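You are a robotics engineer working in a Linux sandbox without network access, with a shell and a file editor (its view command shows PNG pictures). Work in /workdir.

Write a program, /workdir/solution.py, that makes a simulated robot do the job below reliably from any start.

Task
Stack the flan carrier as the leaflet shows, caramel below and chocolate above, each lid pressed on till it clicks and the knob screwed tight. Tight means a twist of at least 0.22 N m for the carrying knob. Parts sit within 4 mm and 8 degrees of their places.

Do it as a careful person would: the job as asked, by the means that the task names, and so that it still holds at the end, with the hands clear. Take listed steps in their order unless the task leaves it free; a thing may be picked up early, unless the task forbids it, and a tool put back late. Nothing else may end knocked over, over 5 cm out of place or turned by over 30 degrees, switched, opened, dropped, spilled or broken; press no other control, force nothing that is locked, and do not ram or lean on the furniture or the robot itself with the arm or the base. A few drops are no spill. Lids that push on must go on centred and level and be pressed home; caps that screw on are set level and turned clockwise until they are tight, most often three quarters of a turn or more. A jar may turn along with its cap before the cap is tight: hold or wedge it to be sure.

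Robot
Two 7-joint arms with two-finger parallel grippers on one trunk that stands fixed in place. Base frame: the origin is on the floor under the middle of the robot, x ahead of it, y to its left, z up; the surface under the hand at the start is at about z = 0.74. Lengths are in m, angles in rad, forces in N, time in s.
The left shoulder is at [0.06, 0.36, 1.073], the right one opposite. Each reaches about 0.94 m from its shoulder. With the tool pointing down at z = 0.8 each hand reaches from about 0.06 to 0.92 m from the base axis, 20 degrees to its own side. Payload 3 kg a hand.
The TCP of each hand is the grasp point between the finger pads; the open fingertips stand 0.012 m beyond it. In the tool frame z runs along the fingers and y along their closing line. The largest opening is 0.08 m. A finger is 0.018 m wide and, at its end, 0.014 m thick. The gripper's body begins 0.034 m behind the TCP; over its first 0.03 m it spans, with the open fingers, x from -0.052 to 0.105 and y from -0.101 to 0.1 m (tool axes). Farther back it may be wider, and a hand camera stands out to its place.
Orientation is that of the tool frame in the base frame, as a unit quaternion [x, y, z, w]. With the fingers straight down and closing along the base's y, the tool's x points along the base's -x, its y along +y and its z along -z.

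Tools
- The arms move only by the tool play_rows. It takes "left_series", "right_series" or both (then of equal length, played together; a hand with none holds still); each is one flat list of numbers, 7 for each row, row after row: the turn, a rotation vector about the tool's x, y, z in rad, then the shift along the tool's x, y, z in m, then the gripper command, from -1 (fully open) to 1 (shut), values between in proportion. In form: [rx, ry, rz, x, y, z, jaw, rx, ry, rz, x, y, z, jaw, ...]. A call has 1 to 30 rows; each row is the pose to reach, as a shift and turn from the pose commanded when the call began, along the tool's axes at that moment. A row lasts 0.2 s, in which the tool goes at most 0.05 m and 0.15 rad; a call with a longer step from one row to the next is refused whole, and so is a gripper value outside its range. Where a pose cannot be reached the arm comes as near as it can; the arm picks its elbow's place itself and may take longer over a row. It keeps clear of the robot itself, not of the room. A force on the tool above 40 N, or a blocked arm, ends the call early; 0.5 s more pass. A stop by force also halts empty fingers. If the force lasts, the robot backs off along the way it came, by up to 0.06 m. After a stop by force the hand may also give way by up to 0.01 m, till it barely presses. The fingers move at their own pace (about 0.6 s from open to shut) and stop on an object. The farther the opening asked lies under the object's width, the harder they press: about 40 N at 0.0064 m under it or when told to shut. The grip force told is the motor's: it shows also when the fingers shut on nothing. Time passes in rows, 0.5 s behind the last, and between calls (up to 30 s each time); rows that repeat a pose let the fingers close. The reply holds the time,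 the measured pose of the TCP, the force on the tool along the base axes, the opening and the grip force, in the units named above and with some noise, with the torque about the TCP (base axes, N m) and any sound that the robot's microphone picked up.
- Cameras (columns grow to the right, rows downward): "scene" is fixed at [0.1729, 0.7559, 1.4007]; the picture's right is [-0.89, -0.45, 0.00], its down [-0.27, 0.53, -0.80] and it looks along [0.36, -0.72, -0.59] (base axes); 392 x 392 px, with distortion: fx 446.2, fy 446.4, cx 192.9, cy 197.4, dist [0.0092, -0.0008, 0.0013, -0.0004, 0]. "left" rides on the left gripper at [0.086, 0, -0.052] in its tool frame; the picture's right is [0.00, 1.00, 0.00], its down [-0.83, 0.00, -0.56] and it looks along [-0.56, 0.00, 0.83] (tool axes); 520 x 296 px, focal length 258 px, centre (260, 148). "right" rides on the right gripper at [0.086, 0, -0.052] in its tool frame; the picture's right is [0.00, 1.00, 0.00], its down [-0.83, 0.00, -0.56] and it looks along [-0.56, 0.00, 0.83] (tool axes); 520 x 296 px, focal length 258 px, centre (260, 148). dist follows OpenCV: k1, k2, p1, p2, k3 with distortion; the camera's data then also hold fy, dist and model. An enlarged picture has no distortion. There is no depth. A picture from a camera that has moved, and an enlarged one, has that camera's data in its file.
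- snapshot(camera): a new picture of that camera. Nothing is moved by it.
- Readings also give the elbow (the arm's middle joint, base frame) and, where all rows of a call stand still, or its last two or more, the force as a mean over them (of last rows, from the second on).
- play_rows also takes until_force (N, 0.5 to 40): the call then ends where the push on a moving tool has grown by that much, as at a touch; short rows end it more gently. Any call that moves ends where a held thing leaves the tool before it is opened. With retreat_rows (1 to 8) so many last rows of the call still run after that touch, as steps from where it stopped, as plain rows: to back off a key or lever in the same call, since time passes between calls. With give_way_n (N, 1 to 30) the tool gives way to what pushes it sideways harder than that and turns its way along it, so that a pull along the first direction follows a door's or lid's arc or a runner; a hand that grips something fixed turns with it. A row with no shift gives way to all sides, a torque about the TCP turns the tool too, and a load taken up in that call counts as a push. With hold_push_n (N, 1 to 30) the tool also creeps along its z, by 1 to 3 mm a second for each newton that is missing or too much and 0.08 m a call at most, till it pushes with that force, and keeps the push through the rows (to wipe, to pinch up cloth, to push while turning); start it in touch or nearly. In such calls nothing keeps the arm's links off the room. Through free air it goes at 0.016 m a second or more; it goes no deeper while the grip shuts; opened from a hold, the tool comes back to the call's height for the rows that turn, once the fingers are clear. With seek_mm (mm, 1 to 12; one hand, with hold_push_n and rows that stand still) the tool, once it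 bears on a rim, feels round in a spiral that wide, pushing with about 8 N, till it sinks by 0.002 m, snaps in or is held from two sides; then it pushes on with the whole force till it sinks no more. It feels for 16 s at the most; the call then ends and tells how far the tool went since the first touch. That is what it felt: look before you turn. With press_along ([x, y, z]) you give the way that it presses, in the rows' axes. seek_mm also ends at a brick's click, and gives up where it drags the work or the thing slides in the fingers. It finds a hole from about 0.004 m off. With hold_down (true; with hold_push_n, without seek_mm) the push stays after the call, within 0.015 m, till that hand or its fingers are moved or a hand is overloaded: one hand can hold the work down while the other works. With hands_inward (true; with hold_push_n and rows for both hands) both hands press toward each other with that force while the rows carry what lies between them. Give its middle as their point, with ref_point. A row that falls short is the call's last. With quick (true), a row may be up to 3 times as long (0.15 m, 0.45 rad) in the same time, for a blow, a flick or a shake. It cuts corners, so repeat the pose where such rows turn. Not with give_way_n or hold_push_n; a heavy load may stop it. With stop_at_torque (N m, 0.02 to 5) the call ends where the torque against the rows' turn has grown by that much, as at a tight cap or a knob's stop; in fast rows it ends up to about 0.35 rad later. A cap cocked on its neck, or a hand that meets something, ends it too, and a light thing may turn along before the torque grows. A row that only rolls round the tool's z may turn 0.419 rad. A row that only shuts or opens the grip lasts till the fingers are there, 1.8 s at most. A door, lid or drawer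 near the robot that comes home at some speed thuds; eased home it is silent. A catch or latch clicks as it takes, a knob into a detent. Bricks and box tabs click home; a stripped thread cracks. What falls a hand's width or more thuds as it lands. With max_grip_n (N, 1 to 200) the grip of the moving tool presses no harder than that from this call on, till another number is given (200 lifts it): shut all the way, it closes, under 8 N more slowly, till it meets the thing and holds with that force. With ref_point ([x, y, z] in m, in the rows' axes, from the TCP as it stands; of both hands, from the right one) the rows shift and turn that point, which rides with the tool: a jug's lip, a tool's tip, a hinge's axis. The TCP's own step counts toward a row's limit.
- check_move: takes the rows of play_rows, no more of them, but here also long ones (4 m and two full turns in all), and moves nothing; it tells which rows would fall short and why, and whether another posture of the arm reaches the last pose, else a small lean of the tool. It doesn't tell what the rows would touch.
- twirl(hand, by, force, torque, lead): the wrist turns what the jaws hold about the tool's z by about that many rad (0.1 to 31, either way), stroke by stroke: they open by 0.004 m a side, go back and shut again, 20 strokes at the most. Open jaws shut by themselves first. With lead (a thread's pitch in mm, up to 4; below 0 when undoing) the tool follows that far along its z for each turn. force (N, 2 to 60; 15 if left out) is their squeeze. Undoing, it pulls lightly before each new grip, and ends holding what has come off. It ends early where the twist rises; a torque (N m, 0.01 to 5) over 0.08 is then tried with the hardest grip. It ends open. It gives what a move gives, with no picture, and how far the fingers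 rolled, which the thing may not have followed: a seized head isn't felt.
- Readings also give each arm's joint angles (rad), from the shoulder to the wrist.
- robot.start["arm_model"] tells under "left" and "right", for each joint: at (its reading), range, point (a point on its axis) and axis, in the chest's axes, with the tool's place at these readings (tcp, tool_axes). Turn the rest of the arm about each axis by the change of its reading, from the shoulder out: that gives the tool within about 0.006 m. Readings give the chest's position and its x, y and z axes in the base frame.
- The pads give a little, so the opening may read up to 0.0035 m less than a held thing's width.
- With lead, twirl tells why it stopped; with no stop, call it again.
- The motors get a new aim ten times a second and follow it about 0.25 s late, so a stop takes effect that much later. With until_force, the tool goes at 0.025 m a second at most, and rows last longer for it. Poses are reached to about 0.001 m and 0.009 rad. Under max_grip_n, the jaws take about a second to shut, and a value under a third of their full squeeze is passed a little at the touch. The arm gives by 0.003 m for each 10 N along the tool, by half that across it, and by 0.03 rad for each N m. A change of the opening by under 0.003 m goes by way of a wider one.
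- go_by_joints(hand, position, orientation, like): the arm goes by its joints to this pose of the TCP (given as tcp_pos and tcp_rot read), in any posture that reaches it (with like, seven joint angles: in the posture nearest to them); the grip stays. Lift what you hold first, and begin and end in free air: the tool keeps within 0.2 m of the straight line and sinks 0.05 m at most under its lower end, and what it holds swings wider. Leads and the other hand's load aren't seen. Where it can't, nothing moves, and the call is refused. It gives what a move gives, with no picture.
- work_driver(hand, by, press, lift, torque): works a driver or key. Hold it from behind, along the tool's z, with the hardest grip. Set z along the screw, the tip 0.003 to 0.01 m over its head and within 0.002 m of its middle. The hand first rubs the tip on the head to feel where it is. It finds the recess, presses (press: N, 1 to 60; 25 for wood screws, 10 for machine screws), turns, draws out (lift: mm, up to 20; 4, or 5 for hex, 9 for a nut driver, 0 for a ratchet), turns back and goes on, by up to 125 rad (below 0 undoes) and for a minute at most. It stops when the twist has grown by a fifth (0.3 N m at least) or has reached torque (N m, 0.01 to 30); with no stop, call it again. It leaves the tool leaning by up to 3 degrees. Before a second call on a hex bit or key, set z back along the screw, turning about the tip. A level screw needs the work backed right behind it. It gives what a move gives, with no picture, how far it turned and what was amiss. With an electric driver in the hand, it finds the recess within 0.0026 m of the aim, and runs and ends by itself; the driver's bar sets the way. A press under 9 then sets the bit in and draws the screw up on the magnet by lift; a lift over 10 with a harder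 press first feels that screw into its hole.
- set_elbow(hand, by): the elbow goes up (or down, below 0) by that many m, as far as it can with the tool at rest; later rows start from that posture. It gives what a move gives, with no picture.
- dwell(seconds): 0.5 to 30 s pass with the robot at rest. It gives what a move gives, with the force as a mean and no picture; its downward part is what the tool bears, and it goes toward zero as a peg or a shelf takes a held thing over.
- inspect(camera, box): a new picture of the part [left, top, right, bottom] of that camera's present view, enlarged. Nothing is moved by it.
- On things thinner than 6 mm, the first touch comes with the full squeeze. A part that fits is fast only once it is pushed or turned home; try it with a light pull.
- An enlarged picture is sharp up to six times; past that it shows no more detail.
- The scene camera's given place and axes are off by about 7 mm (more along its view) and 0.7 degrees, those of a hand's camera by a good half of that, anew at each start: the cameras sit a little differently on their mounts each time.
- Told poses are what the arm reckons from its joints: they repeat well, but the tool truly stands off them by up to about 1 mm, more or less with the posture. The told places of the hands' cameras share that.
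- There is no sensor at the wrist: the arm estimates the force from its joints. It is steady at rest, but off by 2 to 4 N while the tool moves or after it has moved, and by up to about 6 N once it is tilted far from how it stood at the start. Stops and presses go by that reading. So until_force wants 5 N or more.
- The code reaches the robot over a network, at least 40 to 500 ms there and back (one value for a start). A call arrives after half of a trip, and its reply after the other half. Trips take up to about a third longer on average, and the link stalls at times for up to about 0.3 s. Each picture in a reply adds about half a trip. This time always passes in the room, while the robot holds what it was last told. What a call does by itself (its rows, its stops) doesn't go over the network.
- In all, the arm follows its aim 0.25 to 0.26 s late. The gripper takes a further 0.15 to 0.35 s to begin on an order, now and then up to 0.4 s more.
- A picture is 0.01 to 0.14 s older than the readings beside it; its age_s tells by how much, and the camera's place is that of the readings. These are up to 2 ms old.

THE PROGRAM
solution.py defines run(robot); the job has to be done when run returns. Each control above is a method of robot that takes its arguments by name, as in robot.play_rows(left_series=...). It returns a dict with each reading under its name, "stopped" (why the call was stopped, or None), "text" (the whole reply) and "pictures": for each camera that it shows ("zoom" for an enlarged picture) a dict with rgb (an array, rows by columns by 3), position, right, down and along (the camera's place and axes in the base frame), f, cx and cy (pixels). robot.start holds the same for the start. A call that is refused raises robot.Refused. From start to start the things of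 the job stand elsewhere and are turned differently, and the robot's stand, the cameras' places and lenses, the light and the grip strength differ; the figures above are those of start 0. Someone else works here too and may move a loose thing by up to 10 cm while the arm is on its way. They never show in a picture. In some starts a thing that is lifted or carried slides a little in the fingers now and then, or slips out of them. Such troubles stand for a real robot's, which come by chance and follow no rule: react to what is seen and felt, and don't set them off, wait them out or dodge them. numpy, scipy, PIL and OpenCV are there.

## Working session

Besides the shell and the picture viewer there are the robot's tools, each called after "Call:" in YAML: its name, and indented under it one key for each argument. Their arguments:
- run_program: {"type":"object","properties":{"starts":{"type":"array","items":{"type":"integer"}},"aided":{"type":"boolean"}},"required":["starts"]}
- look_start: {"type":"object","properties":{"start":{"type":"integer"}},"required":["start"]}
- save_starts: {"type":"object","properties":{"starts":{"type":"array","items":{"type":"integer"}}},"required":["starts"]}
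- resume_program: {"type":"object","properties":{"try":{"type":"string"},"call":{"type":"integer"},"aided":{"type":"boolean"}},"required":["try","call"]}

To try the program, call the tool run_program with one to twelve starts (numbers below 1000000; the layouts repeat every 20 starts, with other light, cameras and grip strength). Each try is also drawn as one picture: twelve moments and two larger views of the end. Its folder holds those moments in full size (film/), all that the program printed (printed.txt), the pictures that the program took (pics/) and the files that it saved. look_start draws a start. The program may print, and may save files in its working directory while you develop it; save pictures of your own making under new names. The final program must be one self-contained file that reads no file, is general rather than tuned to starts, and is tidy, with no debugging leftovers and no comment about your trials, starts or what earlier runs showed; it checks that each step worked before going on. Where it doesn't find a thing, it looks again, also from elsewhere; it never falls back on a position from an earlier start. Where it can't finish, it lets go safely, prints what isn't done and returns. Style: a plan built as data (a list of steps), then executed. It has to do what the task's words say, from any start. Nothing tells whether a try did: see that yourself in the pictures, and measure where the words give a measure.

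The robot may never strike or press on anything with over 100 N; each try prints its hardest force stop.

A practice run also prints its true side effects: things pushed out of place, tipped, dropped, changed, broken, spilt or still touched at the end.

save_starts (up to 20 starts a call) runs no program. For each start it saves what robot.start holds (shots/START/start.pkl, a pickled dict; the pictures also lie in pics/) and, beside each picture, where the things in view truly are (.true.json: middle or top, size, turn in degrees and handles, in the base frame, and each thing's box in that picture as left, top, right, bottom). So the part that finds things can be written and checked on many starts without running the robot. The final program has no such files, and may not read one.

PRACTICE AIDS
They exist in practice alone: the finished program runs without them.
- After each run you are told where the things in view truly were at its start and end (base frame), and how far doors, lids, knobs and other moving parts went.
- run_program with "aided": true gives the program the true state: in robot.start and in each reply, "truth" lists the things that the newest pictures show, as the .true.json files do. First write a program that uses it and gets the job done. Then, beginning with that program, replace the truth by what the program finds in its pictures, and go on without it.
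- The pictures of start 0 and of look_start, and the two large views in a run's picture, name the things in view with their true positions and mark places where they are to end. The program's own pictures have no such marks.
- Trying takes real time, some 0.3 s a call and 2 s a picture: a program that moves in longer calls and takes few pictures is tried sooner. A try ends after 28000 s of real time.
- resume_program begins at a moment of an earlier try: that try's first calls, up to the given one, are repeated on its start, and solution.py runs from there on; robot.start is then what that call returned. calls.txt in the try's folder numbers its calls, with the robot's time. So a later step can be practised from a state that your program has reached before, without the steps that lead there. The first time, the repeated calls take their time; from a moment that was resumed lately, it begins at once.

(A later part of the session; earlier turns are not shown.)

```bash
cd /workdir && cat src/d_scene.py
```

```text
# ---------------------------------------------------------------- the stack

@dataclass(frozen=True)
class Step:
    """One step of the leaflet: what is done with which part, and where.

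    The place is a height over the table, with the rack and ring it belongs to.
    drop is how far above it the part is let go at the least. The job goes on after a
    failed step only if that is not vital.
    """
    action: str
    kind: Kind
    height: float
    tier: Optional[int] = None
    ring: Optional[int] = None
    drop: float = 0.001
    vital: bool = True


@dataclass(frozen=True, eq=False)
class Stack:
    """The base, the steps that have put parts on it, and how its two racks are turned."""
    base: Part
    yaws: tuple
    steps: tuple = ()

    def plus(self, step):
        return replace(self, steps=(*self.steps, step))

    def turned(self, tier, yaw):
        return replace(self, yaws=(*self.yaws[:tier], wrap(yaw), *self.yaws[tier + 1:]))

    def under(self, rack, tier):
        """The stack moved and turned so that one of its racks is the given one."""
        return replace(self.turned(tier, rack.yaw), base=Part(BASE, at_height(rack.pos, TABLE)))

    def place_of(self, step):
        yaw = self.yaws[step.tier or 0]
        pos = at_height(self.base.pos, TABLE + step.height)
        if step.ring is not None:
            pos += RING_OFFSET * heading(yaw + step.ring * TAU / 3)
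        return Part(step.kind, pos, spin(yaw))

    @cached_property
    def parts(self):
        return [self.base, *map(self.place_of, self.steps)]

    @property
    def top_tier(self):
        return max((step.tier for step in self.steps if step.tier is not None), default=None)

    def showing(self, tier):
        """A rack and what shows on it: its lids, and the cups that have none yet."""
        uppermost = {step.ring: step for step in self.steps if step.tier == tier}
        return [self.place_of(step) for step in uppermost.values()]

    def fit_tier(self, tier, view, others=(), freedom="xyc"):
        """One rack, with what it carries, as a view shows it."""
        rack, *riders = self.showing(tier)
        return fit(rack, [view], freedom, (0.008, 0.005, 0.003), riders, [*others, *self.parts])

    def measured(self, view, others=(), span=0.0):
        """The stack as a view shows it within span of its place, or None. The top rack may have spun."""
        tier = self.top_tier
        if tier is None:
            guesses = [self.base, *(plate_matches([view], self.base.pos, span) if span else ())]
            base = best(fit(guess, [view], others=[*others, *self.parts]) for guess in guesses)
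            log("base", base, self.base)  #D
            return replace(self, base=base) if base.score > 0.5 else None
        known, *riders = self.showing(tier)
        even = len(riders) % 3 == 0 and len({rider.kind for rider in riders}) < 2
        rack = best(self.under(replace(guess, rot=spin(guess.yaw + third * TAU / 3)), tier)
                    .fit_tier(tier, view, others)
                    for guess in (known, *rack_matches(known, view, riders, span))
                    for third in range(1 if even else 3))
        stack = self.under(rack, tier)
        base = best(fit(guess, [view], others=[*others, *stack.parts]) for guess in (self.base, stack.base))
        log("tier", tier, rack, known, base, self.base)  #D
        if rack.score < 0.5 or base.score < 0.3 or gap(base.pos, rack.pos) > 0.005:
            return None
        return replace(stack, base=base)

    def found(self, view, others=()):
        """Like measured, but searches round about too: someone may have moved the base."""
        return self.measured(view, others) or self.measured(view, others, 0.15)

    def with_lower_rack(self, view):
        """The stack with its lower rack measured by what shows of it under the upper one."""
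        rack = best(self.turned(0, self.yaws[0] + rad(angle)).fit_tier(0, view, freedom="c")
                    for angle in (0, 15, -15, 30, -30, 45, -45, 60))
        log("lower", rack, self.showing(0)[0])  #D
        return self.turned(0, rack.yaw) if rack.score > 0.5 else self

    def shows(self, step, view):
        """Whether a view shows a step's part at its place, and all others in its rack at theirs."""
        in_ring = step.ring is not None
        for place in self.showing(step.tier)[1:] if in_ring else [self.place_of(step)]:
            others = [part for part in self.parts if np.linalg.norm(part.pos - place.pos) > 0.001]
            seen = fit(place, [view], "xy" if in_ring else "z", (0.005, 0.003), others=others)
            if not convincing(seen, view, others) or np.linalg.norm(seen.pos - place.pos) > 0.006:
                return False
        return True


# ---------------------------------------------------------------- the table

# Survey stations as (x, y, tilt). Each gives two pictures from side by side.
STATIONS = {"left": ((0.42, 0.42, 12), (0.42, 0.06, 12), (0.62, 0.06, -8), (0.62, 0.42, -8)),
            "right": ((0.42, -0.2, 12), (0.62, -0.2, -8))}
# Viewpoints on the stack as (turn of the hand, way back from the rod, height over the top rack).
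OVERLOOKS = ((0, 0.035, 0.19), (50, 0.035, 0.19), (-50, 0.035, 0.19),
             (0, 0.07, 0.3), (70, 0.07, 0.3), (-70, 0.07, 0.3))
SURVEY_HEIGHT = 1.12
HOVER = TABLE + 0.14
# The tilts between which a hand can set a part down.
LEANS = (rad(-28), rad(65))
KIT_SPREAD = 0.58
# The score of a part that has just been handled, and is to be taken before its likes.
SET_DOWN = 100.0


def surface(part):
    """Points on a part's upper rims, for keeping clear of it."""
    points = [centre + circle(outer, 16) + z * UP
              for centre, outer, _, low, high in solids(part.kind, True)
              for z in np.arange(high, low, -0.012)]
    return part.pos + np.concatenate(points) @ part.rot.T


def apart_from(part, cloud):
    """The points of a cloud that are not a part's own."""
    return cloud[(np.linalg.norm((cloud - part.middle)[:, :2], axis=1) > part.kind.radius + 0.018)
                 | (cloud[:, 2] > part.pos[2] + part.kind.height + 0.03)]


class Scene:
    """What is known of the table.

    loose are the parts that stand on it, strays those that have toppled or lean, and
    phantoms sightings that a closer look did not bear out. The cloud is all else.
    """

    def __init__(self, robot):
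        self.arms = [Arm(robot, "left"), Arm(robot, "right")]
        self.loose, self.strays, self.phantoms = [], [], []
        self.first_views, self.kit = [], []
        self.stack = None
        self.cloud = np.zeros((0, 3))
        self.spots = []
        self.centre = np.array([0.6, 0.1, TABLE])
        self.facing = math.pi

    # ------------------------------------------------------------ moving about

    def obstacles(self, without=None):
        parts = [*self.stack.parts, *self.loose, *self.strays] if self.stack else []
        cloud = apart_from(without, self.cloud) if without in self.loose else self.cloud
        return np.concatenate([cloud] + [surface(part) for part in parts if part is not without])

    def nearest_arm(self, point):
        return min(self.arms, key=lambda arm: gap(arm.shoulder, point))

    def nearest_hand(self, point):
        return min(self.arms, key=lambda arm: gap(arm.pos, point))

    def park(self, arm):
        home = Pose(np.array([0.52, 0.56 * arm.sign, SURVEY_HEIGHT]))
        if np.linalg.norm(arm.pos - home.pos) > 0.03:
            self.cross(arm, home)

    def travel(self, arm, goal):
        """Takes a hand to a goal once the other one is out of the way; if it falls short, by way of home."""
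        for other in self.arms:
            if other is not arm:
                self.park(other)
        try:
            self.cross(arm, goal)
        except FellShort:
            log("fell short", arm.joints)  #D
            self.park(arm)
            self.cross(arm, goal)

    def cross(self, arm, goal):
        """Goes up, across and down, at the lowest height that is clear."""
        here, points = arm.pose, self.obstacles()
        load = arm.held.kind if arm.held else None
        for z in np.arange(HOVER, 1.2, 0.03):
            start, end = here.at(max(z, here.pos[2])), goal.at(max(z, goal.pos[2]))
            way = [start, *start.toward(end, 0.015)]
            if clearance(way, points, 0.08, load) > 0.03 and all(arm.forearm_clears(pose, points) for pose in way):
                break
        else:
            start, end = here.at(SURVEY_HEIGHT), goal.at(SURVEY_HEIGHT)
        if arm.elbow_is_out:
            arm.move(start)
            arm.raise_elbow()
        arm.go(start, end, goal)

    def overlook(self, arm, raised=False):
        """Yields views of the whole stack from one side after another; raised skips the near ones."""
        yaw, top = arm.pose.yaw, TABLE + (0.09 if self.stack.top_tier else 0.028)
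        for angle, back, up in OVERLOOKS[3 * raised:]:
            pose = Pose(at_height(self.stack.base.pos, top + up) - back * heading(yaw + rad(angle)),
                        yaw + rad(angle))
            if arm.reaches(pose):
                self.travel(arm, pose)
                yield arm.look()

    def find_stack(self, arm):
        """Looks at the stack from above and measures it; returns the view that showed it."""
        for view in self.overlook(arm, raised=bool(arm.held)):
            stack = self.stack.found(view, [arm.held] if arm.held else [])
            if stack:
                self.stack = stack
                return view
        raise Trouble("the base was not found")

    # ------------------------------------------------------------ loose parts

    def survey(self):
        """Looks over the table with both hands, calibrates their cameras and maps it."""
        pairs, views = [], []
        for arm in self.arms:
            arm.go(arm.pose.at(SURVEY_HEIGHT))
        for arm in self.arms[::-1]:
            shots = []
            for x, y, tilt in STATIONS[arm.side]:
                for side in (0.035, -0.035):
                    self.travel(arm, Pose(np.array([x, y + side, SURVEY_HEIGHT]), 0.0, rad(tilt)))
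                    shots.append(arm.snapshot())
            count = len(shots)
            for yaw, z in ((0, 0.99), (75, 0.93), (-75, 0.93)):
                self.travel(arm, Pose(np.array([0.48, 0.04 + 0.16 * arm.sign, z]), rad(yaw)))
                shots.append(arm.snapshot())
            arm.lens.balance([shot[0] for shot in shots])
            own = [View(*shot) for shot in shots]
            pairs += zip(own[0:count:2], own[1:count:2])
            views += own
        calibrate([arm.lens for arm in self.arms], [group for _, group in gather(views, LOOSE)])
        base = best(fit(guess, views) for guess in plate_matches(views, self.centre, 0.35))
        self.centre = base.pos
        found = [part for part, _ in gather(views, LOOSE) if BASE.radius < gap(part.pos, base.pos) < KIT_SPREAD]
        for kind in LOOSE:
            self.loose += [part for part in found if part.kind is kind and part.score > 0.25][:kind.count]
        self.cloud = standing(np.concatenate([stereo(*pair) for pair in pairs]))
        for part in (base, *self.loose):
            self.cloud = apart_from(part, self.cloud)
        self.cloud = without_specks(self.cloud)
        self.face_leaflet(base)
        self.stack = Stack(base, (self.facing, self.facing))
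        self.first_views, self.kit = views, [base, *self.loose]
        sure = [part.pos for part in self.loose if part.score > 0.8]
        self.spots = [(a + 2 * b) / 3 for a in sure for b in sure]
        report(self)  #D

    def face_leaflet(self, base):
        """Takes the reader's side of the carrier from the plane of the leaflet behind it."""
        x, y, z = (self.cloud - base.pos).T
        plane = np.stack([np.ones_like(y), y, z], 1)
        within = (x > 0.1) & (x < 0.45) & (np.abs(y) < 0.17) & (z > 0.06)
        if within.sum() > 100:
            slope = least_squares(lambda k: plane[within] @ k - x[within], [0.2, 0.0, 0.5],
                                  loss="cauchy", f_scale=0.005).x[1]
            self.facing = math.pi - math.atan(slope)

    def is_foreign(self, part):
        """Whether the survey already showed a look-alike of a part at its place, beside the whole kit."""
        if (any(gap(other.pos, part.middle) < other.kind.radius + 0.025 for other in self.kit)
                or part.kind in LOOSE and not part.toppled and count_sure(part.kind, self.kit) < part.kind.count):
            return False
        if part.kind is TIN:
            return fit(part, self.first_views, "xy", (0.003, 0.002)).score > 0.3
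        shares = [share for share, area in (coverage(part, view) for view in self.first_views) if area]
        return np.median(shares or [0]) > 0.4

    def notice(self, view, others=()):
        """Brings the list of loose parts up to date; returns those that the view shows."""
        hiding = [*self.stack.parts, *self.strays, *others, *view.fingers]
        seen = [part for kind in LOOSE for part in detect(view, kind)
                if gap(part.pos, self.centre) < KIT_SPREAD and not self.is_foreign(part)
                and not any(hits(other, view.eye, (part.middle - view.eye)[None], whole=True)[0]
                            for other in hiding)]
        seen = [part for part in seen
                if not any(other.score > part.score and overlap(other, part) for other in seen)
                and part.score > 0.15 * sum(other.kind is part.kind and overlap(other, part)
                                            for other in self.phantoms) + 0.3]
        for part in seen:
            same = [other for other in self.loose if overlap(other, part)]
            if all(other.kind is part.kind or other.score < part.score for other in same):
                if not any(other.kind is part.kind for other in same): log("   new", part)  #D
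                earlier = max((other.score for other in same if other.kind is part.kind), default=0)
                self.loose = [other for other in self.loose if other not in same]
                self.loose.append(replace(part, score=part.score + earlier))
        return seen

    def orbit(self, point):
        """Yields views of a place on the table from one side after another."""
        arm = self.nearest_arm(point)
        for angle in (0, -70, -140, 70, 140):
            yaw = arm.azimuth(point) + arm.sign * rad(angle)
            pose = Pose(at_height(point, 1.04) - 0.06 * heading(yaw), yaw)
            if arm.reaches(pose) and clearance([pose], self.obstacles(), 0.08) > 0.03:
                self.travel(arm, pose)
                yield arm.look()

    def search(self, kind, point):
        """Takes note of the parts round a place; returns a stray of a kind if there is one."""
        if gap(point, self.stack.base.pos) < 0.3:
            self.find_stack(self.nearest_arm(self.stack.base.pos))
        views = list(self.orbit(point))
        self.loose, self.strays = ([part for part in parts if part.kind is not kind or gap(part.middle, point) > 0.035]
                                   for parts in (self.loose, self.strays))
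        stray = self.adopt(kind, strays_by_colour(kind, point, views, self.known()))
        for view in views:
            self.notice(view)
        missing = kind.count - count_sure(kind, self.loose) - sum(part.kind is kind for part in self.stack.parts)
        if kind.drums is CUP_DRUMS and missing > 0 and not stray:
            stray = self.adopt(kind, toppled_cups(point, views, self.known()))
        log("search", len(views), point, stray, stray and round(math.degrees(stray.tilt)))  #D
        return stray

    def known(self):
        return [*self.stack.parts, *self.strays, *(part for part in self.loose if part.score > 0.8)]

    def adopt(self, kind, sightings):
        """Books the first sighting that is not something else's as a stray of a kind, and returns it."""
        for part in sightings:
            if not (np.linalg.norm(self.cloud - part.middle, axis=1) < 0.012).any() and not self.is_foreign(part):
                self.loose = [other for other in self.loose if other.score > 0.8 or gap(other.pos, part.middle) > 0.04]
                self.strays.append(replace(part, kind=kind, score=1.0))
                return self.strays[-1]
            log("   foreign", part)  #D
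        return None

    def ways_to_take(self, part):
        """The grips on a part that have room for the hand, as (room, arm, pose); leaning ones only at need."""
        around = self.obstacles(without=part)
        points = around[np.linalg.norm((around - part.pos)[:, :2], axis=1) < 0.25]
        ways = []
        for tilts in ((0,), (-10, 10, -20, 20, -28, 28)):
            ways += [(clearance([pose, *pose.toward(hovering(pose), 0.03)], points, opening_for(part, pose)),
                      arm, pose) for arm in self.arms for pose in grips(arm, part, tilts)
                     if pose.lowest > 0.004 and clearance([hovering(pose)], points, 0.08) > 0.006
                     and arm.forearm_clears(pose, around)]
            if part.tilt < rad(20) and any(room > 0.004 for room, _, _ in ways):
                break
        return [way for way in ways if way[0] > (-0.012 if part.score > 0.8 else 0)]

    def choose_grip(self, kind, placers, tried):
        """The part, arm and pose that promise the best grip on a kind of part, or None.

        placers are the arms that reach the part's place. Poses that were tried count for less.
        """
        def cost(way):
            part, room, arm, pose = way
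            eye = pose.pos + pose.rot @ CAMERA
            hidden = any(hits(other, eye, (part.pos - eye)[None], whole=True)[0]
                         for other in self.loose if other is not part and gap(other.pos, part.pos) < 0.13)
            return (-min(room, 0.02) - 4 * min(room, 0.007) + 0.04 * abs(pose.tilt) + 0.008 * hidden
                    + 0.002 * abs(pose.yaw - arm.azimuth(part.pos))
                    + 0.01 * gap(arm.shoulder, part.pos)
                    + 0.015 * (arm not in placers or pose.tilt != 0)
                    + 0.01 * times_tried(pose, tried)
                    - 0.2 * min(part.score, 0.9) - 0.01 * min(part.score, 3) - 0.05 * (part.score >= SET_DOWN))

        ways = [(part, *way) for part in self.loose if part.kind is kind for way in self.ways_to_take(part)]
        if ways:
            part, _, arm, pose = min(ways, key=cost)
            return part, arm, pose
        return None

    def free_spot(self, arm, placers, wanted):
        """A pose that sets the hand's load on a spot with the wanted room, from which a placer can take it.

        A load that is not upright is to point at the shoulder, which makes it easy to stand up.
        """
        kind, points = arm.held.kind, self.obstacles()

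        def merit(spot):
            room = np.linalg.norm((points - spot)[:, :2], axis=1).min() - kind.radius
            handy = any(0.38 < gap(placer.shoulder, spot) < 0.75 for placer in placers)
            return min(room, wanted) - 0.03 * gap(spot, arm.pos) + 0.1 * handy - (room < 0.005)

        def effort(pose):
            pointing = arm.load_at(pose.pos, pose.rot).axis @ heading(arm.azimuth(pose.pos))
            return abs(pose.yaw - arm.pose.yaw) + 5 * pointing

        for spot in sorted(self.spots, key=merit, reverse=True):
            yaws = (arm.unwound(arm.pose.yaw + rad(angle), spot) for angle in range(0, 360, 30))
            for pose in sorted((arm.pose_for(spot, yaw) for yaw in yaws), key=effort):
                pose = pose.raised(max(0.009 - pose.lowest, -underside(arm.load_at(pose.pos, pose.rot))))
                way = [pose.raised(by) for by in (0, 0.04, 0.08, 0.12)]
                if (arm.reaches(pose) and arm.forearm_clears(pose, points)
                        and clearance(way, points, arm.width + 0.02) > 0.008):
                    return pose
        raise Trouble("there is no free spot on the table")


def overlap(a, b):
    return gap(a.pos, b.pos) < max(a.kind.radius, b.kind.radius, 0.02)


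def times_tried(pose, tried):
    return sum(gap(old.pos, pose.pos) < 0.02 and abs(old.yaw - pose.yaw) < rad(35) for old in tried)


def hovering(pose):
    return pose.at(max(HOVER, pose.pos[2] + 0.08))


def count_sure(kind, parts):
    return sum(part.kind is kind and part.score > 0.8 for part in parts)


def opening_for(part, grip):
    return min(part.hold(grip.rot[:, 1])[1] + 0.02, 0.08)


def grips(arm, part, tilts):
    """The poses, at some tilts in degrees, in which an arm can grip a part.

    The fingers close level, and stay clear of the part's rim and the table. A part
    that leans is gripped across its axis, one that lies in any direction.
    """
    x, y, _ = part.axis
    first = math.atan2(y, x) if part.tilt > rad(20) else arm.azimuth(part.pos)
    step = 180 if part.tilt > rad(20) and not part.toppled else 30 if any(tilts) else 15
    poses = []
    for tilt, angle in product(tilts, range(0, 360, step)):
        pose = Pose(part.pos, arm.unwound(first + rad(angle), part.pos), rad(tilt))
        point, _ = part.hold(pose.rot[:, 1])
        rim = 0 if part.toppled else np.abs(part.axis @ pose.rot) @ [0.009, 0.03, 0]
        lowest = TABLE + np.abs(pose.rot[2]) @ [0.009, 0, 0.0138]
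        poses.append(replace(pose, pos=at_height(point, max(point[2] + rim, lowest))))
    return [pose for pose in poses if arm.reaches(pose) and arm.reaches(hovering(pose))]


def righting_lean(part, grip):
    """The tilt to which a hand has to go for a part, so gripped, to be upright."""
    lean = grip.tilt - math.atan2(part.axis @ heading(grip.yaw), part.axis[2])
    return rad(45) + wrap(lean - rad(45))


def lean_after(part, grip):
    """The tilt at which a stray is set down: as upright as can be, unless it would just fall back."""
    needed = righting_lean(part, grip)
    lean = float(np.clip(needed, *LEANS))
    return lean if abs(needed - lean) < part.kind.steady or part.tilt > rad(120) else grip.tilt
```

```bash
cd /workdir && cat src/e_job.py
```

```text
# ---------------------------------------------------------------- the job

ROD_TOP = TABLE + BASE.height
LOWEST_OVER_ROD = ROD_TOP - 0.029
SEARCH_GRID = [np.array([x, y, TABLE]) for x in (0.42, 0.68) for y in (-0.25, 0.0, 0.25, 0.5)]
PROBES = ((0, 0), (-0.0015, 0), (0.0015, 0), (0, 0.0015), (0, -0.0015), (-0.003, 0), (0.003, 0))

PLAN = [
    Step("thread", SHORT, 0.008),
    Step("thread", RACK, 0.028, 0),
    *[Step("seat", CARAMEL, 0.012, 0, ring) for ring in range(3)],
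    *[Step("press", YELLOW, 0.0455, 0, ring) for ring in range(3)],
    Step("align", RACK, 0.028, 0),
    Step("thread", LONG, 0.05),
    Step("thread", RACK, 0.09, 1),
    *[Step("seat", CHOCOLATE, 0.074, 1, ring) for ring in range(3)],
    *[Step("press", RED, 0.1075, 1, ring) for ring in range(3)],
    Step("thread", WASHER, 0.112, drop=0.007),
    Step("align", RACK, 0.09, 1),
    Step("align", RACK, 0.028, 0, vital=False),
    Step("align", RACK, 0.09, 1),
    Step("start", KNOB, 0.127),
    Step("screw", KNOB, 0.127),
    Step("tighten", KNOB, 0.12),
    Step("inspect", KNOB, 0.12),
]


class Job:
    """Carries out the steps of the plan."""

    def __init__(self, robot):
        self.robot = robot
        self.scene = Scene(robot)
        self.missed = []
        self.screwed = 0.0

    # ------------------------------------------------------------ taking parts

    def find(self, kind, placers, tried):
        """The part, arm and pose for a grip on a kind of part; searches, first where one went missing."""
        places = [part.middle for part in reversed(self.missed) if part.kind is kind]
        places += sorted(SEARCH_GRID, key=lambda point: gap(point, [*places, self.scene.centre][0]))
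        while True:
            choice = self.scene.choose_grip(kind, placers, tried)
            if choice:
                return choice
            if not places:
                raise Trouble(f"no {kind.name} was found that a hand can get at")
            self.retrieve(kind, places[0])
            places = [point for point in places if gap(point, places[0]) > 0.06]

    def pick(self, kind, placers):
        """Grips a part of a kind, looking for it again on the way; returns the arm."""
        scene, tried = self.scene, []
        for _ in range(8):
            part, arm, grip = self.find(kind, placers, tried)
            log("grip", arm.side, part, f"yaw {math.degrees(grip.yaw):.0f} tilt {math.degrees(grip.tilt):.0f} room {clearance([grip], scene.obstacles(part), opening_for(part, grip)):.3f}")  #D
            tried.append(grip)
            arm.set_opening(opening_for(part, grip))
            scene.travel(arm, hovering(grip))
            view = arm.look()
            scene.loose.remove(part)
            seen = fit(part, [view], level_freedom(kind), others=scene.known())
            log("hover", seen, part)  #D
            rivals = [other for other in scene.notice(view) if other.kind is not kind and overlap(other, seen)]
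            if not convincing(seen, view) or best([seen, *rivals]).score > seen.score + 0.1:
                scene.phantoms.append(part)
                self.missed += [part] if part.score > 0.8 else []
                continue
            scene.loose = [other for other in scene.loose if not overlap(other, seen)]
            grip = replace(grip, pos=grip.pos + seen.pos - part.pos)
            if self.close_on(arm, seen, grip):
                return arm
            arm.go(arm.pose.at(hovering(grip).pos[2]))
            scene.loose.append(seen)
            self.missed.append(seen)
            self.retrieve(kind, seen.pos)
        raise Trouble(f"no {kind.name} could be gripped")

    def close_on(self, arm, part, grip):
        """Lowers the fingers round a part, shuts them and measures how it sits in them."""
        kind, others = part.kind, self.scene.known()
        if arm.feel(hovering(grip).raised(-0.01), grip) and arm.pos[2] > grip.pos[2] + 0.002:
            log("blocked", arm.pos)  #D
            return False
        seen = fit(part, [arm.look()], level_freedom(kind), others=others)
        log("level", seen, part)  #D
        if seen.score < 0.3:
            return False
        arm.settle(replace(grip, pos=grip.pos + seen.pos - part.pos))
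        arm.shut()
        if not -0.0045 < arm.width - kind.grip_width < 0.002:
            log("width", arm.width)  #D
            arm.let_go(0.02)
            return False
        held = fit(seen, [arm.look()], level_freedom(kind), (0.003, 0.0012), others=others)
        arm.held, arm.lean, arm.heard = held if held.score > 0.3 else seen, grip.tilt, ""
        log("held", held, seen, in_tool(arm), arm.width)  #D
        return True

    def set_down(self, arm, placers, room=0.03):
        """Stands the held part on a free spot of the table, and returns it."""
        scene = self.scene
        for _ in range(3):
            pose = scene.free_spot(arm, placers, room)
            scene.travel(arm, hovering(pose))
            scene.notice(arm.look(), [arm.held])
            if gap(scene.free_spot(arm, placers, room).pos, pose.pos) < 0.01:
                break
        if not arm.feel(pose.raised(0.008), expected=0.006):
            arm.feel(pose.raised(-0.003), step=0.0015, expected=0.012)
        part = Part(arm.held.kind, at_height(arm.held.middle, TABLE), spin(arm.held.yaw), SET_DOWN)
        arm.let_go()
        scene.loose.append(part)
        arm.go(arm.pose.at(HOVER))
        log("down", part)  #D
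        return part

    def retrieve(self, kind, point):
        """Searches round a place, and goes on till a stray of a kind there is seen to stand on the table."""
        tried = []
        for _ in range(7):
            part = self.scene.search(kind, point)
            if not part:
                return
            self.missed.append(self.rescue(part, tried))
            point = self.missed[-1].middle
        raise Trouble(f"the fallen {kind.name} could not be stood up")

    def rescue(self, part, tried):
        """Tries to grip a stray and set it on a roomy spot, as upright as the hand can turn it; returns it."""
        def cost(way):
            room, arm, grip = way
            lean = lean_after(part, grip)
            return (abs(righting_lean(part, grip) - lean) + 0.3 * abs(lean) + 3 * abs(part.axis @ grip.rot[:, 1])
                    + gap(arm.shoulder, grip.pos) - 150 * min(room, 0.007) + times_tried(grip, tried))

        scene = self.scene
        _, arm, grip = min(scene.ways_to_take(part), key=cost, default=(None,) * 3)
        if not arm:
            self.missed.append(part)
            raise Trouble(f"no hand can get at the fallen {part.kind.name}")
        log("rescue", arm.side, grip.pos, np.degrees([grip.yaw, grip.tilt, righting_lean(part, grip)]).round(), round(_, 4), round(abs(part.axis @ grip.rot[:, 1]), 2))  #D
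        tried.append(grip)
        arm.set_opening(opening_for(part, grip))
        scene.travel(arm, hovering(grip))
        if not arm.feel(hovering(grip).raised(-0.01), grip) or arm.pos[2] < grip.pos[2] + 0.008:
            arm.shut()
        log("rescue grip", arm.pos, arm.width)  #D
        if not 0.012 < arm.width < part.hold(grip.rot[:, 1])[1] + 0.0025:
            arm.let_go(0.005)
            arm.go(arm.pose.at(hovering(grip).pos[2]))
            return part
        scene.strays.remove(part)
        arm.held, arm.lean = part, lean_after(part, grip)
        outward = at_height(part.middle - scene.stack.base.pos, 0)
        under = BASE.radius + part.kind.radius + 0.005 - np.linalg.norm(outward)
        if under > 0 and underside(part) < 0.012 and scene.stack.top_tier is not None:
            arm.feel(replace(grip, pos=arm.pos + outward / np.linalg.norm(outward) * under + 0.003 * UP))
        return self.set_down(arm, scene.arms, 0.09)

    def fetch(self, step):
        """Returns an arm that holds the step's part upright and can reach its place."""
        arms = self.scene.arms
        place = self.scene.stack.place_of(step).pos
        placers = [arm for arm in arms if gap(arm.shoulder, place) < 0.76] or [self.scene.nearest_arm(place)]
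        for _ in range(4):
            arm = next((arm for arm in arms if arm.held), None) or self.pick(step.kind, placers)
            if arm in placers and arm.lean == 0:
                return arm
            self.set_down(arm, placers)
        raise Trouble(f"the {step.kind.name} could not be brought within reach")

    # ------------------------------------------------------------ finding the place

    def goal_yaw(self, tier):
        """The lower rack is to face the reader as in the leaflet, the upper one to match the lower."""
        return self.scene.stack.yaws[0] if tier else self.scene.facing

    def yaw_for(self, arm, step):
        """How the hand is turned at a place: rings in line, and the rod clear of hand and camera."""
        place = self.scene.stack.place_of(step)
        easiest = arm.azimuth(place.pos) / 2
        if step.kind is RACK:
            return easiest + wrap(arm.pose.yaw + self.goal_yaw(step.tier) - arm.held.yaw - easiest, TAU / 3)
        if step.ring is None:
            return easiest
        outward = place.yaw + step.ring * TAU / 3
        return min((wrap(outward + rad(angle)) for angle in (144, -144, 32, -32)),
                   key=lambda yaw: abs(yaw - easiest))

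    def check_load(self, arm, view):
        """Measures how far the held part has sunk in the fingers; if it sits badly, sets it down."""
        held, kind = arm.held, arm.held.kind
        now = best(fit(held, [view], "zc" if kind is RACK else "z", reaches)
                   for reaches in ((0.0012,), (0.006, 0.003, 0.0012)))
        log("load", now, held, f"was {held.score:.2f}", arm.width)  #D
        arm.held = now
        hanging = arm.pos[2] - now.pos[2]
        if now.score < 0.5 * held.score or hanging > min(kind.grip_height + 0.006, kind.height + 0.008):
            self.set_down(arm, [arm])
            raise Trouble(f"the {kind.name} slid in the fingers")

    def hover(self, arm, step, height):
        """Brings the load to a height over its place and measures both there; lets a spinning rack come to rest."""
        scene = self.scene
        for attempt in range(6):
            place = scene.stack.place_of(step)
            pose = arm.pose_for(at_height(place.pos, height), self.yaw_for(arm, step))
            if not arm.reaches(pose):
                raise Trouble(f"the {arm.side} hand no longer reaches the place")
            scene.travel(arm, pose)
            view = arm.look()
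            self.check_load(arm, view)
            stack = scene.stack.measured(view, [arm.held])
            if not stack:
                scene.find_stack(arm)
                continue
            scene.stack = stack
            if gap(stack.place_of(step).pos, place.pos) < 0.006:
                return view
            if attempt:
                arm.dwell(5 * attempt)
        raise Trouble("the place could not be measured")

    def insert(self, arm, step, point, mouth, end, needed):
        """Lowers the load's underside at a point from the mouth's height to the end's.

        It has to get below the needed height; if it lands on the rim, it tries beside it.
        A ring that is missed may have turned away; a part that misses the rod needs a new grip.
        """
        yaw = self.yaw_for(arm, step)
        for ahead, aside in PROBES if step.ring is None else PROBES[:3]:
            aim = point + spin(yaw) @ [ahead, aside, 0]
            above = arm.pose_for(at_height(aim, mouth + 0.005), yaw)
            if arm.feel(above):
                log("touched above", arm.pos, above.pos)  #D
                break
            arm.settle(above)
            arm.feel(above.raised(end - mouth - 0.005), step=0.002, expected=min(needed - end, 0.006))
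            log("insert", (ahead, aside), ((arm.held.pos - at_height(point, end)) * 1000).round(1), arm.force)  #D
            if arm.held.pos[2] < needed or arm.clicked:
                return
            arm.move(arm.pose.at(above.pos[2] + 0.005))
            self.check_load(arm, arm.look())
        if step.ring is None:
            raise Astray(self.set_down(arm, [arm]), "would not go on the rod")
        raise Trouble(f"the {step.kind.name} would not go in")

    def confirm(self, arm, step):
        """Looks at the stack, and books a step if its part is seen at its place."""
        scene = self.scene
        for view in scene.overlook(arm):
            stack = scene.stack.plus(step).found(view)
            if stack and stack.shows(step, view):
                scene.stack = stack
                return True
        return False

    def leave(self, arm, step):
        """Lets go, and rises clear of the stack to see that the part stays."""
        part = arm.held
        arm.let_go()
        if not self.confirm(arm, step):
            raise Astray(part, "is not at its place")

    def recover(self, step, part):
        """Looks for a part that has gone astray; tells whether it has done its step by itself."""
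        arm = self.scene.nearest_hand(part.pos)
        self.missed.append(part)
        astray(part)  #D
        if (part.kind is step.kind and gap(part.pos, self.scene.stack.base.pos) < BASE.radius + 0.02
                and (step.action != "press" or arm.clicked) and self.confirm(arm, step)):
            return True
        self.retrieve(part.kind, part.pos)
        return False

    # ------------------------------------------------------------ the actions

    def thread(self, step):
        """Slips a part over the rod and lets it down as far as the hand can follow."""
        scene, arm = self.scene, self.fetch(step)
        self.hover(arm, step, ROD_TOP + 0.025)
        end = max(TABLE + step.height + step.drop, LOWEST_OVER_ROD - (arm.pos[2] - arm.held.pos[2]))
        self.insert(arm, step, scene.stack.base.pos, ROD_TOP, end, ROD_TOP - 0.011)
        view = arm.look()
        stack = scene.stack.measured(view, [arm.held])
        if not stack or gap(stack.base.pos, arm.held.pos) > 0.005:
            raise Trouble(f"the {step.kind.name} is not on the rod")
        scene.stack = stack.turned(step.tier, arm.held.yaw) if step.kind is RACK else stack
        self.leave(arm, step)

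    def seat(self, step):
        """Hangs a cup in its ring."""
        arm, z = self.fetch(step), TABLE + step.height
        self.hover(arm, step, z + 0.085)
        self.insert(arm, step, self.scene.stack.place_of(step).pos, z + 0.02, z - 0.005, z + 0.005)
        self.leave(arm, step)

    def press(self, step):
        """Sets a lid on the middle of its cup and presses till it clicks."""
        arm, z = self.fetch(step), TABLE + step.height
        view = self.hover(arm, step, z + 0.055)
        stack = self.scene.stack
        cup = next(stack.place_of(other) for other in stack.steps
                   if (other.action, other.tier, other.ring) == ("seat", step.tier, step.ring))
        seen = fit(cup, [view], reaches=(0.003, 0.0012), others=[arm.held, *stack.parts])
        log("cup", seen, cup)  #D
        self.insert(arm, step, (seen if seen.score > 0.4 else cup).pos, z + 0.008, z - 0.005, z + 0.0045)
        for force in (10, 15, 20, 25, None):
            if arm.clicked:
                break
            if force is None:
                raise Trouble(f"the {step.kind.name} did not click")
            arm.move(arm.pose.raised(-0.006), step=0.0007, until_force=force)
            log("press", force, round((arm.held.pos[2] - z) * 1000, 1), arm.heard)  #D
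        self.leave(arm, step)

    def align(self, step):
        """Turns a rack, which spins freely on the rod, till its cups are in line."""
        scene = self.scene
        lead = self.lead_by_lid if step.tier == scene.stack.top_tier else self.push_from_side
        for slack in (1.5, 2.5, 3.5, 4.5, 0):
            self.measure_racks()
            off = wrap(self.goal_yaw(step.tier) - scene.stack.yaws[step.tier], TAU / 3)
            log("off", round(math.degrees(off), 1))  #D
            if abs(off) < rad(2 if slack else 4):
                return
            if slack:
                lead(step.tier, off + math.copysign(rad(slack), off))
        raise Trouble("the rack would not stay in line")

    def measure_racks(self):
        scene = self.scene
        view = scene.find_stack(scene.nearest_arm(scene.stack.base.pos))
        if scene.stack.top_tier:
            scene.stack = scene.stack.with_lower_rack(view)
        return view

    def swing(self, arm, tier, start, angle):
        """Takes the fingers round the rod by an angle, and a rack with them."""
        stack = self.scene.stack
        angles = np.linspace(0, angle, 4 + int(abs(angle) / 0.045))
        arm.play([start.swung(stack.base.pos, turned) for turned in (*angles, angle)], until_force=10)
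        self.scene.stack = stack.turned(tier, stack.yaws[tier] + arm.pose.yaw - start.yaw)

    def lead_by_lid(self, tier, angle):
        """Turns the top rack with the handle of a lid loose between the fingers."""
        scene, stack = self.scene, self.scene.stack
        arm = scene.nearest_arm(stack.base.pos)
        lid = min((step for step in stack.steps if (step.action, step.tier) == ("press", tier)),
                  key=lambda step: gap(arm.shoulder, stack.place_of(step).pos))
        fork = Pose(stack.place_of(lid).hold()[0] + 0.002 * UP, self.yaw_for(arm, lid))
        arm.set_opening(lid.kind.grip_width + 0.016)
        scene.travel(arm, fork.raised(0.035))
        if not arm.feel(fork):
            arm.settle(fork)
            arm.set_opening(lid.kind.grip_width + 0.0015)
            arm.stay(2)
            self.swing(arm, tier, fork, angle)
        arm.let_go()

    def push_from_side(self, tier, angle):
        """Turns the covered rack with shut fingers that lean into the gap between two lids."""
        scene, centre = self.scene, self.scene.stack.base.pos
        angle += math.copysign(rad(4), angle)
        others = np.concatenate([scene.cloud, *map(surface, scene.loose)])
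        ways = []
        for arm, ring in product(scene.arms, range(3)):
            inward = scene.stack.yaws[tier] + ring * TAU / 3
            point = centre + 0.052 * UP - 0.057 * heading(inward)
            start = Pose(point, arm.unwound(inward, point), rad(-38))
            poses = [start.swung(centre, share * angle).backed(by) for share in (0, 0.5, 1) for by in (0, 0.04)]
            if all(map(arm.reaches, poses)) and clearance(poses, others, 0) > 0.008:
                ways.append((arm, start))
        if not ways:
            raise Trouble("no hand can get at the lower rack")
        arm, start = min(ways, key=lambda way: gap(way[0].shoulder, way[1].pos))
        arm.set_opening(0)
        scene.travel(arm, start.backed(0.04))
        if not arm.feel(start.backed(0.012)):
            arm.settle(start.backed(0.012))
            if not arm.feel(start, step=0.002):
                self.swing(arm, tier, start, angle)
        log("pushed", arm.pos, arm.force)  #D
        arm.go(arm.pose.backed(0.04))
        arm.let_go(0.08)

    def start(self, step):
        """Sets the knob on the thread."""
        scene, arm = self.scene, self.fetch(step)
        self.hover(arm, step, ROD_TOP + 0.025)
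        self.insert(arm, step, scene.stack.base.pos, ROD_TOP, TABLE + step.height - 0.007, ROD_TOP - 0.006)
        scene.stack = replace(scene.stack.plus(step), base=Part(BASE, at_height(arm.held.pos, TABLE)))
        arm.held = None

    def at_knob(self, step):
        """Returns the arm whose fingers are round the knob on the rod; brings them there if they are not."""
        scene = self.scene
        arm = scene.nearest_hand(scene.stack.base.pos)
        if np.linalg.norm(arm.pos - scene.stack.place_of(step).hold()[0]) > 0.02:
            scene.find_stack(arm)
            knob = scene.stack.place_of(step)
            grip = Pose(knob.hold()[0], self.yaw_for(arm, step))
            arm.set_opening(opening_for(knob, grip))
            scene.travel(arm, grip.raised(0.03))
            arm.feel(grip)
            arm.settle(grip)
        return arm

    def screw(self, step):
        """Runs the knob down the thread till it meets the washer."""
        arm = self.at_knob(step)
        for _ in range(6):
            reply = arm.read(self.robot.twirl(hand=arm.side, by=float(np.clip(42 - self.screwed, 4, 25)),
                                              force=20, torque=0.3, lead=1.25))
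            self.screwed += reply["fingers rolled"]
            log("twirl", self.screwed, reply["stopped"], arm.pos)  #D
            if reply["stopped"] and self.screwed > 30:
                arm.let_go(0.004)
                return
        arm.let_go(0.004)
        raise Trouble("the knob did not come to a stop")

    def tighten(self, step):
        """Turns the knob on till the pads slip on it, pressing down so that the base stays put."""
        arm = self.at_knob(step)
        arm.go(Pose(at_height(arm.pos, TABLE + step.height + KNOB.grip_height), self.yaw_for(arm, step) + 0.4))
        idle = np.mean([self.roll(arm) for _ in range(5)])
        arm.shut(max_grip_n=28)
        arm.feel(arm.pose.raised(-0.005), step=0.001, expected=0.006)
        push = {"hold_push_n": 8, "hold_down": True}
        arm.stay(5, **push)
        twists = []
        while len(twists) < 9 and sum(twists[-4:]) < 4 * 0.38:
            twists.append(self.roll(arm, **push) - idle)
        log("twists", np.round(twists, 2), round(idle, 2), arm.pos, arm.width)  #D
        arm.let_go(0.02)
        if np.mean(twists[-4:]) < 0.28:
            raise Trouble("the knob did not get tight")

    @staticmethod
    def roll(arm, **options):
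        """Rolls the hand a little clockwise; returns the twist against it."""
        arm.play_rows([0, 0, 0.025, 0, 0, 0, arm.jaw] + [0, 0, 0.05, 0, 0, 0, arm.jaw] * 3, **options)
        return arm.twist

    def inspect(self, step):
        """Sees that the knob sits on the washer and that the racks have stayed in line."""
        view = self.measure_racks()
        lower, upper = self.scene.stack.yaws
        if abs(wrap(upper - lower, TAU / 3)) > rad(8):
            raise Trouble("the racks are out of line")
        if not self.scene.stack.shows(step, view):
            raise Trouble("the knob is not seen at its place")

    # ------------------------------------------------------------ running the plan

    def carry_out(self, step):
        """Does one step, beginning it afresh after a mishap; tells whether it worked."""
        mishap = None
        for _ in range(8 if step.vital else 2):
            log("==", step.action, step.kind.name, step.ring)  #D
            try:
                if not (isinstance(mishap, Astray) and self.recover(step, mishap.part)):
                    getattr(self, step.action)(step)
                return True
            except (Trouble, self.robot.Refused) as trouble:
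                print(f"{step.action} {step.kind.name}: {trouble}")
                log("TROUBLE", trouble)  #D
                mishap = trouble
        return False

    def finish(self):
        """Puts down what is still held and takes both hands away."""
        scene = self.scene
        for arm in scene.arms:
            try:
                if arm.held:
                    self.set_down(arm, scene.arms)
                scene.park(arm)
                arm.let_go(0.08)
            except (Trouble, self.robot.Refused) as trouble:
                print(f"Taking the {arm.side} hand away: {trouble}")


def run(robot):
    job, left = Job(robot), list(PLAN)
    try:
        job.scene.survey()
        for step in PLAN:
            if job.carry_out(step):
                left.remove(step)
            elif step.vital:
                break
    except (Trouble, robot.Refused) as trouble:
        print("survey:", trouble)
    job.finish()
    if left:
        print("Not done: " + ", ".join(f"{step.action} {step.kind.name}" for step in left))
    else:
        print("The carrier is stacked and its knob is tight.")
    summary(job)  #D
```

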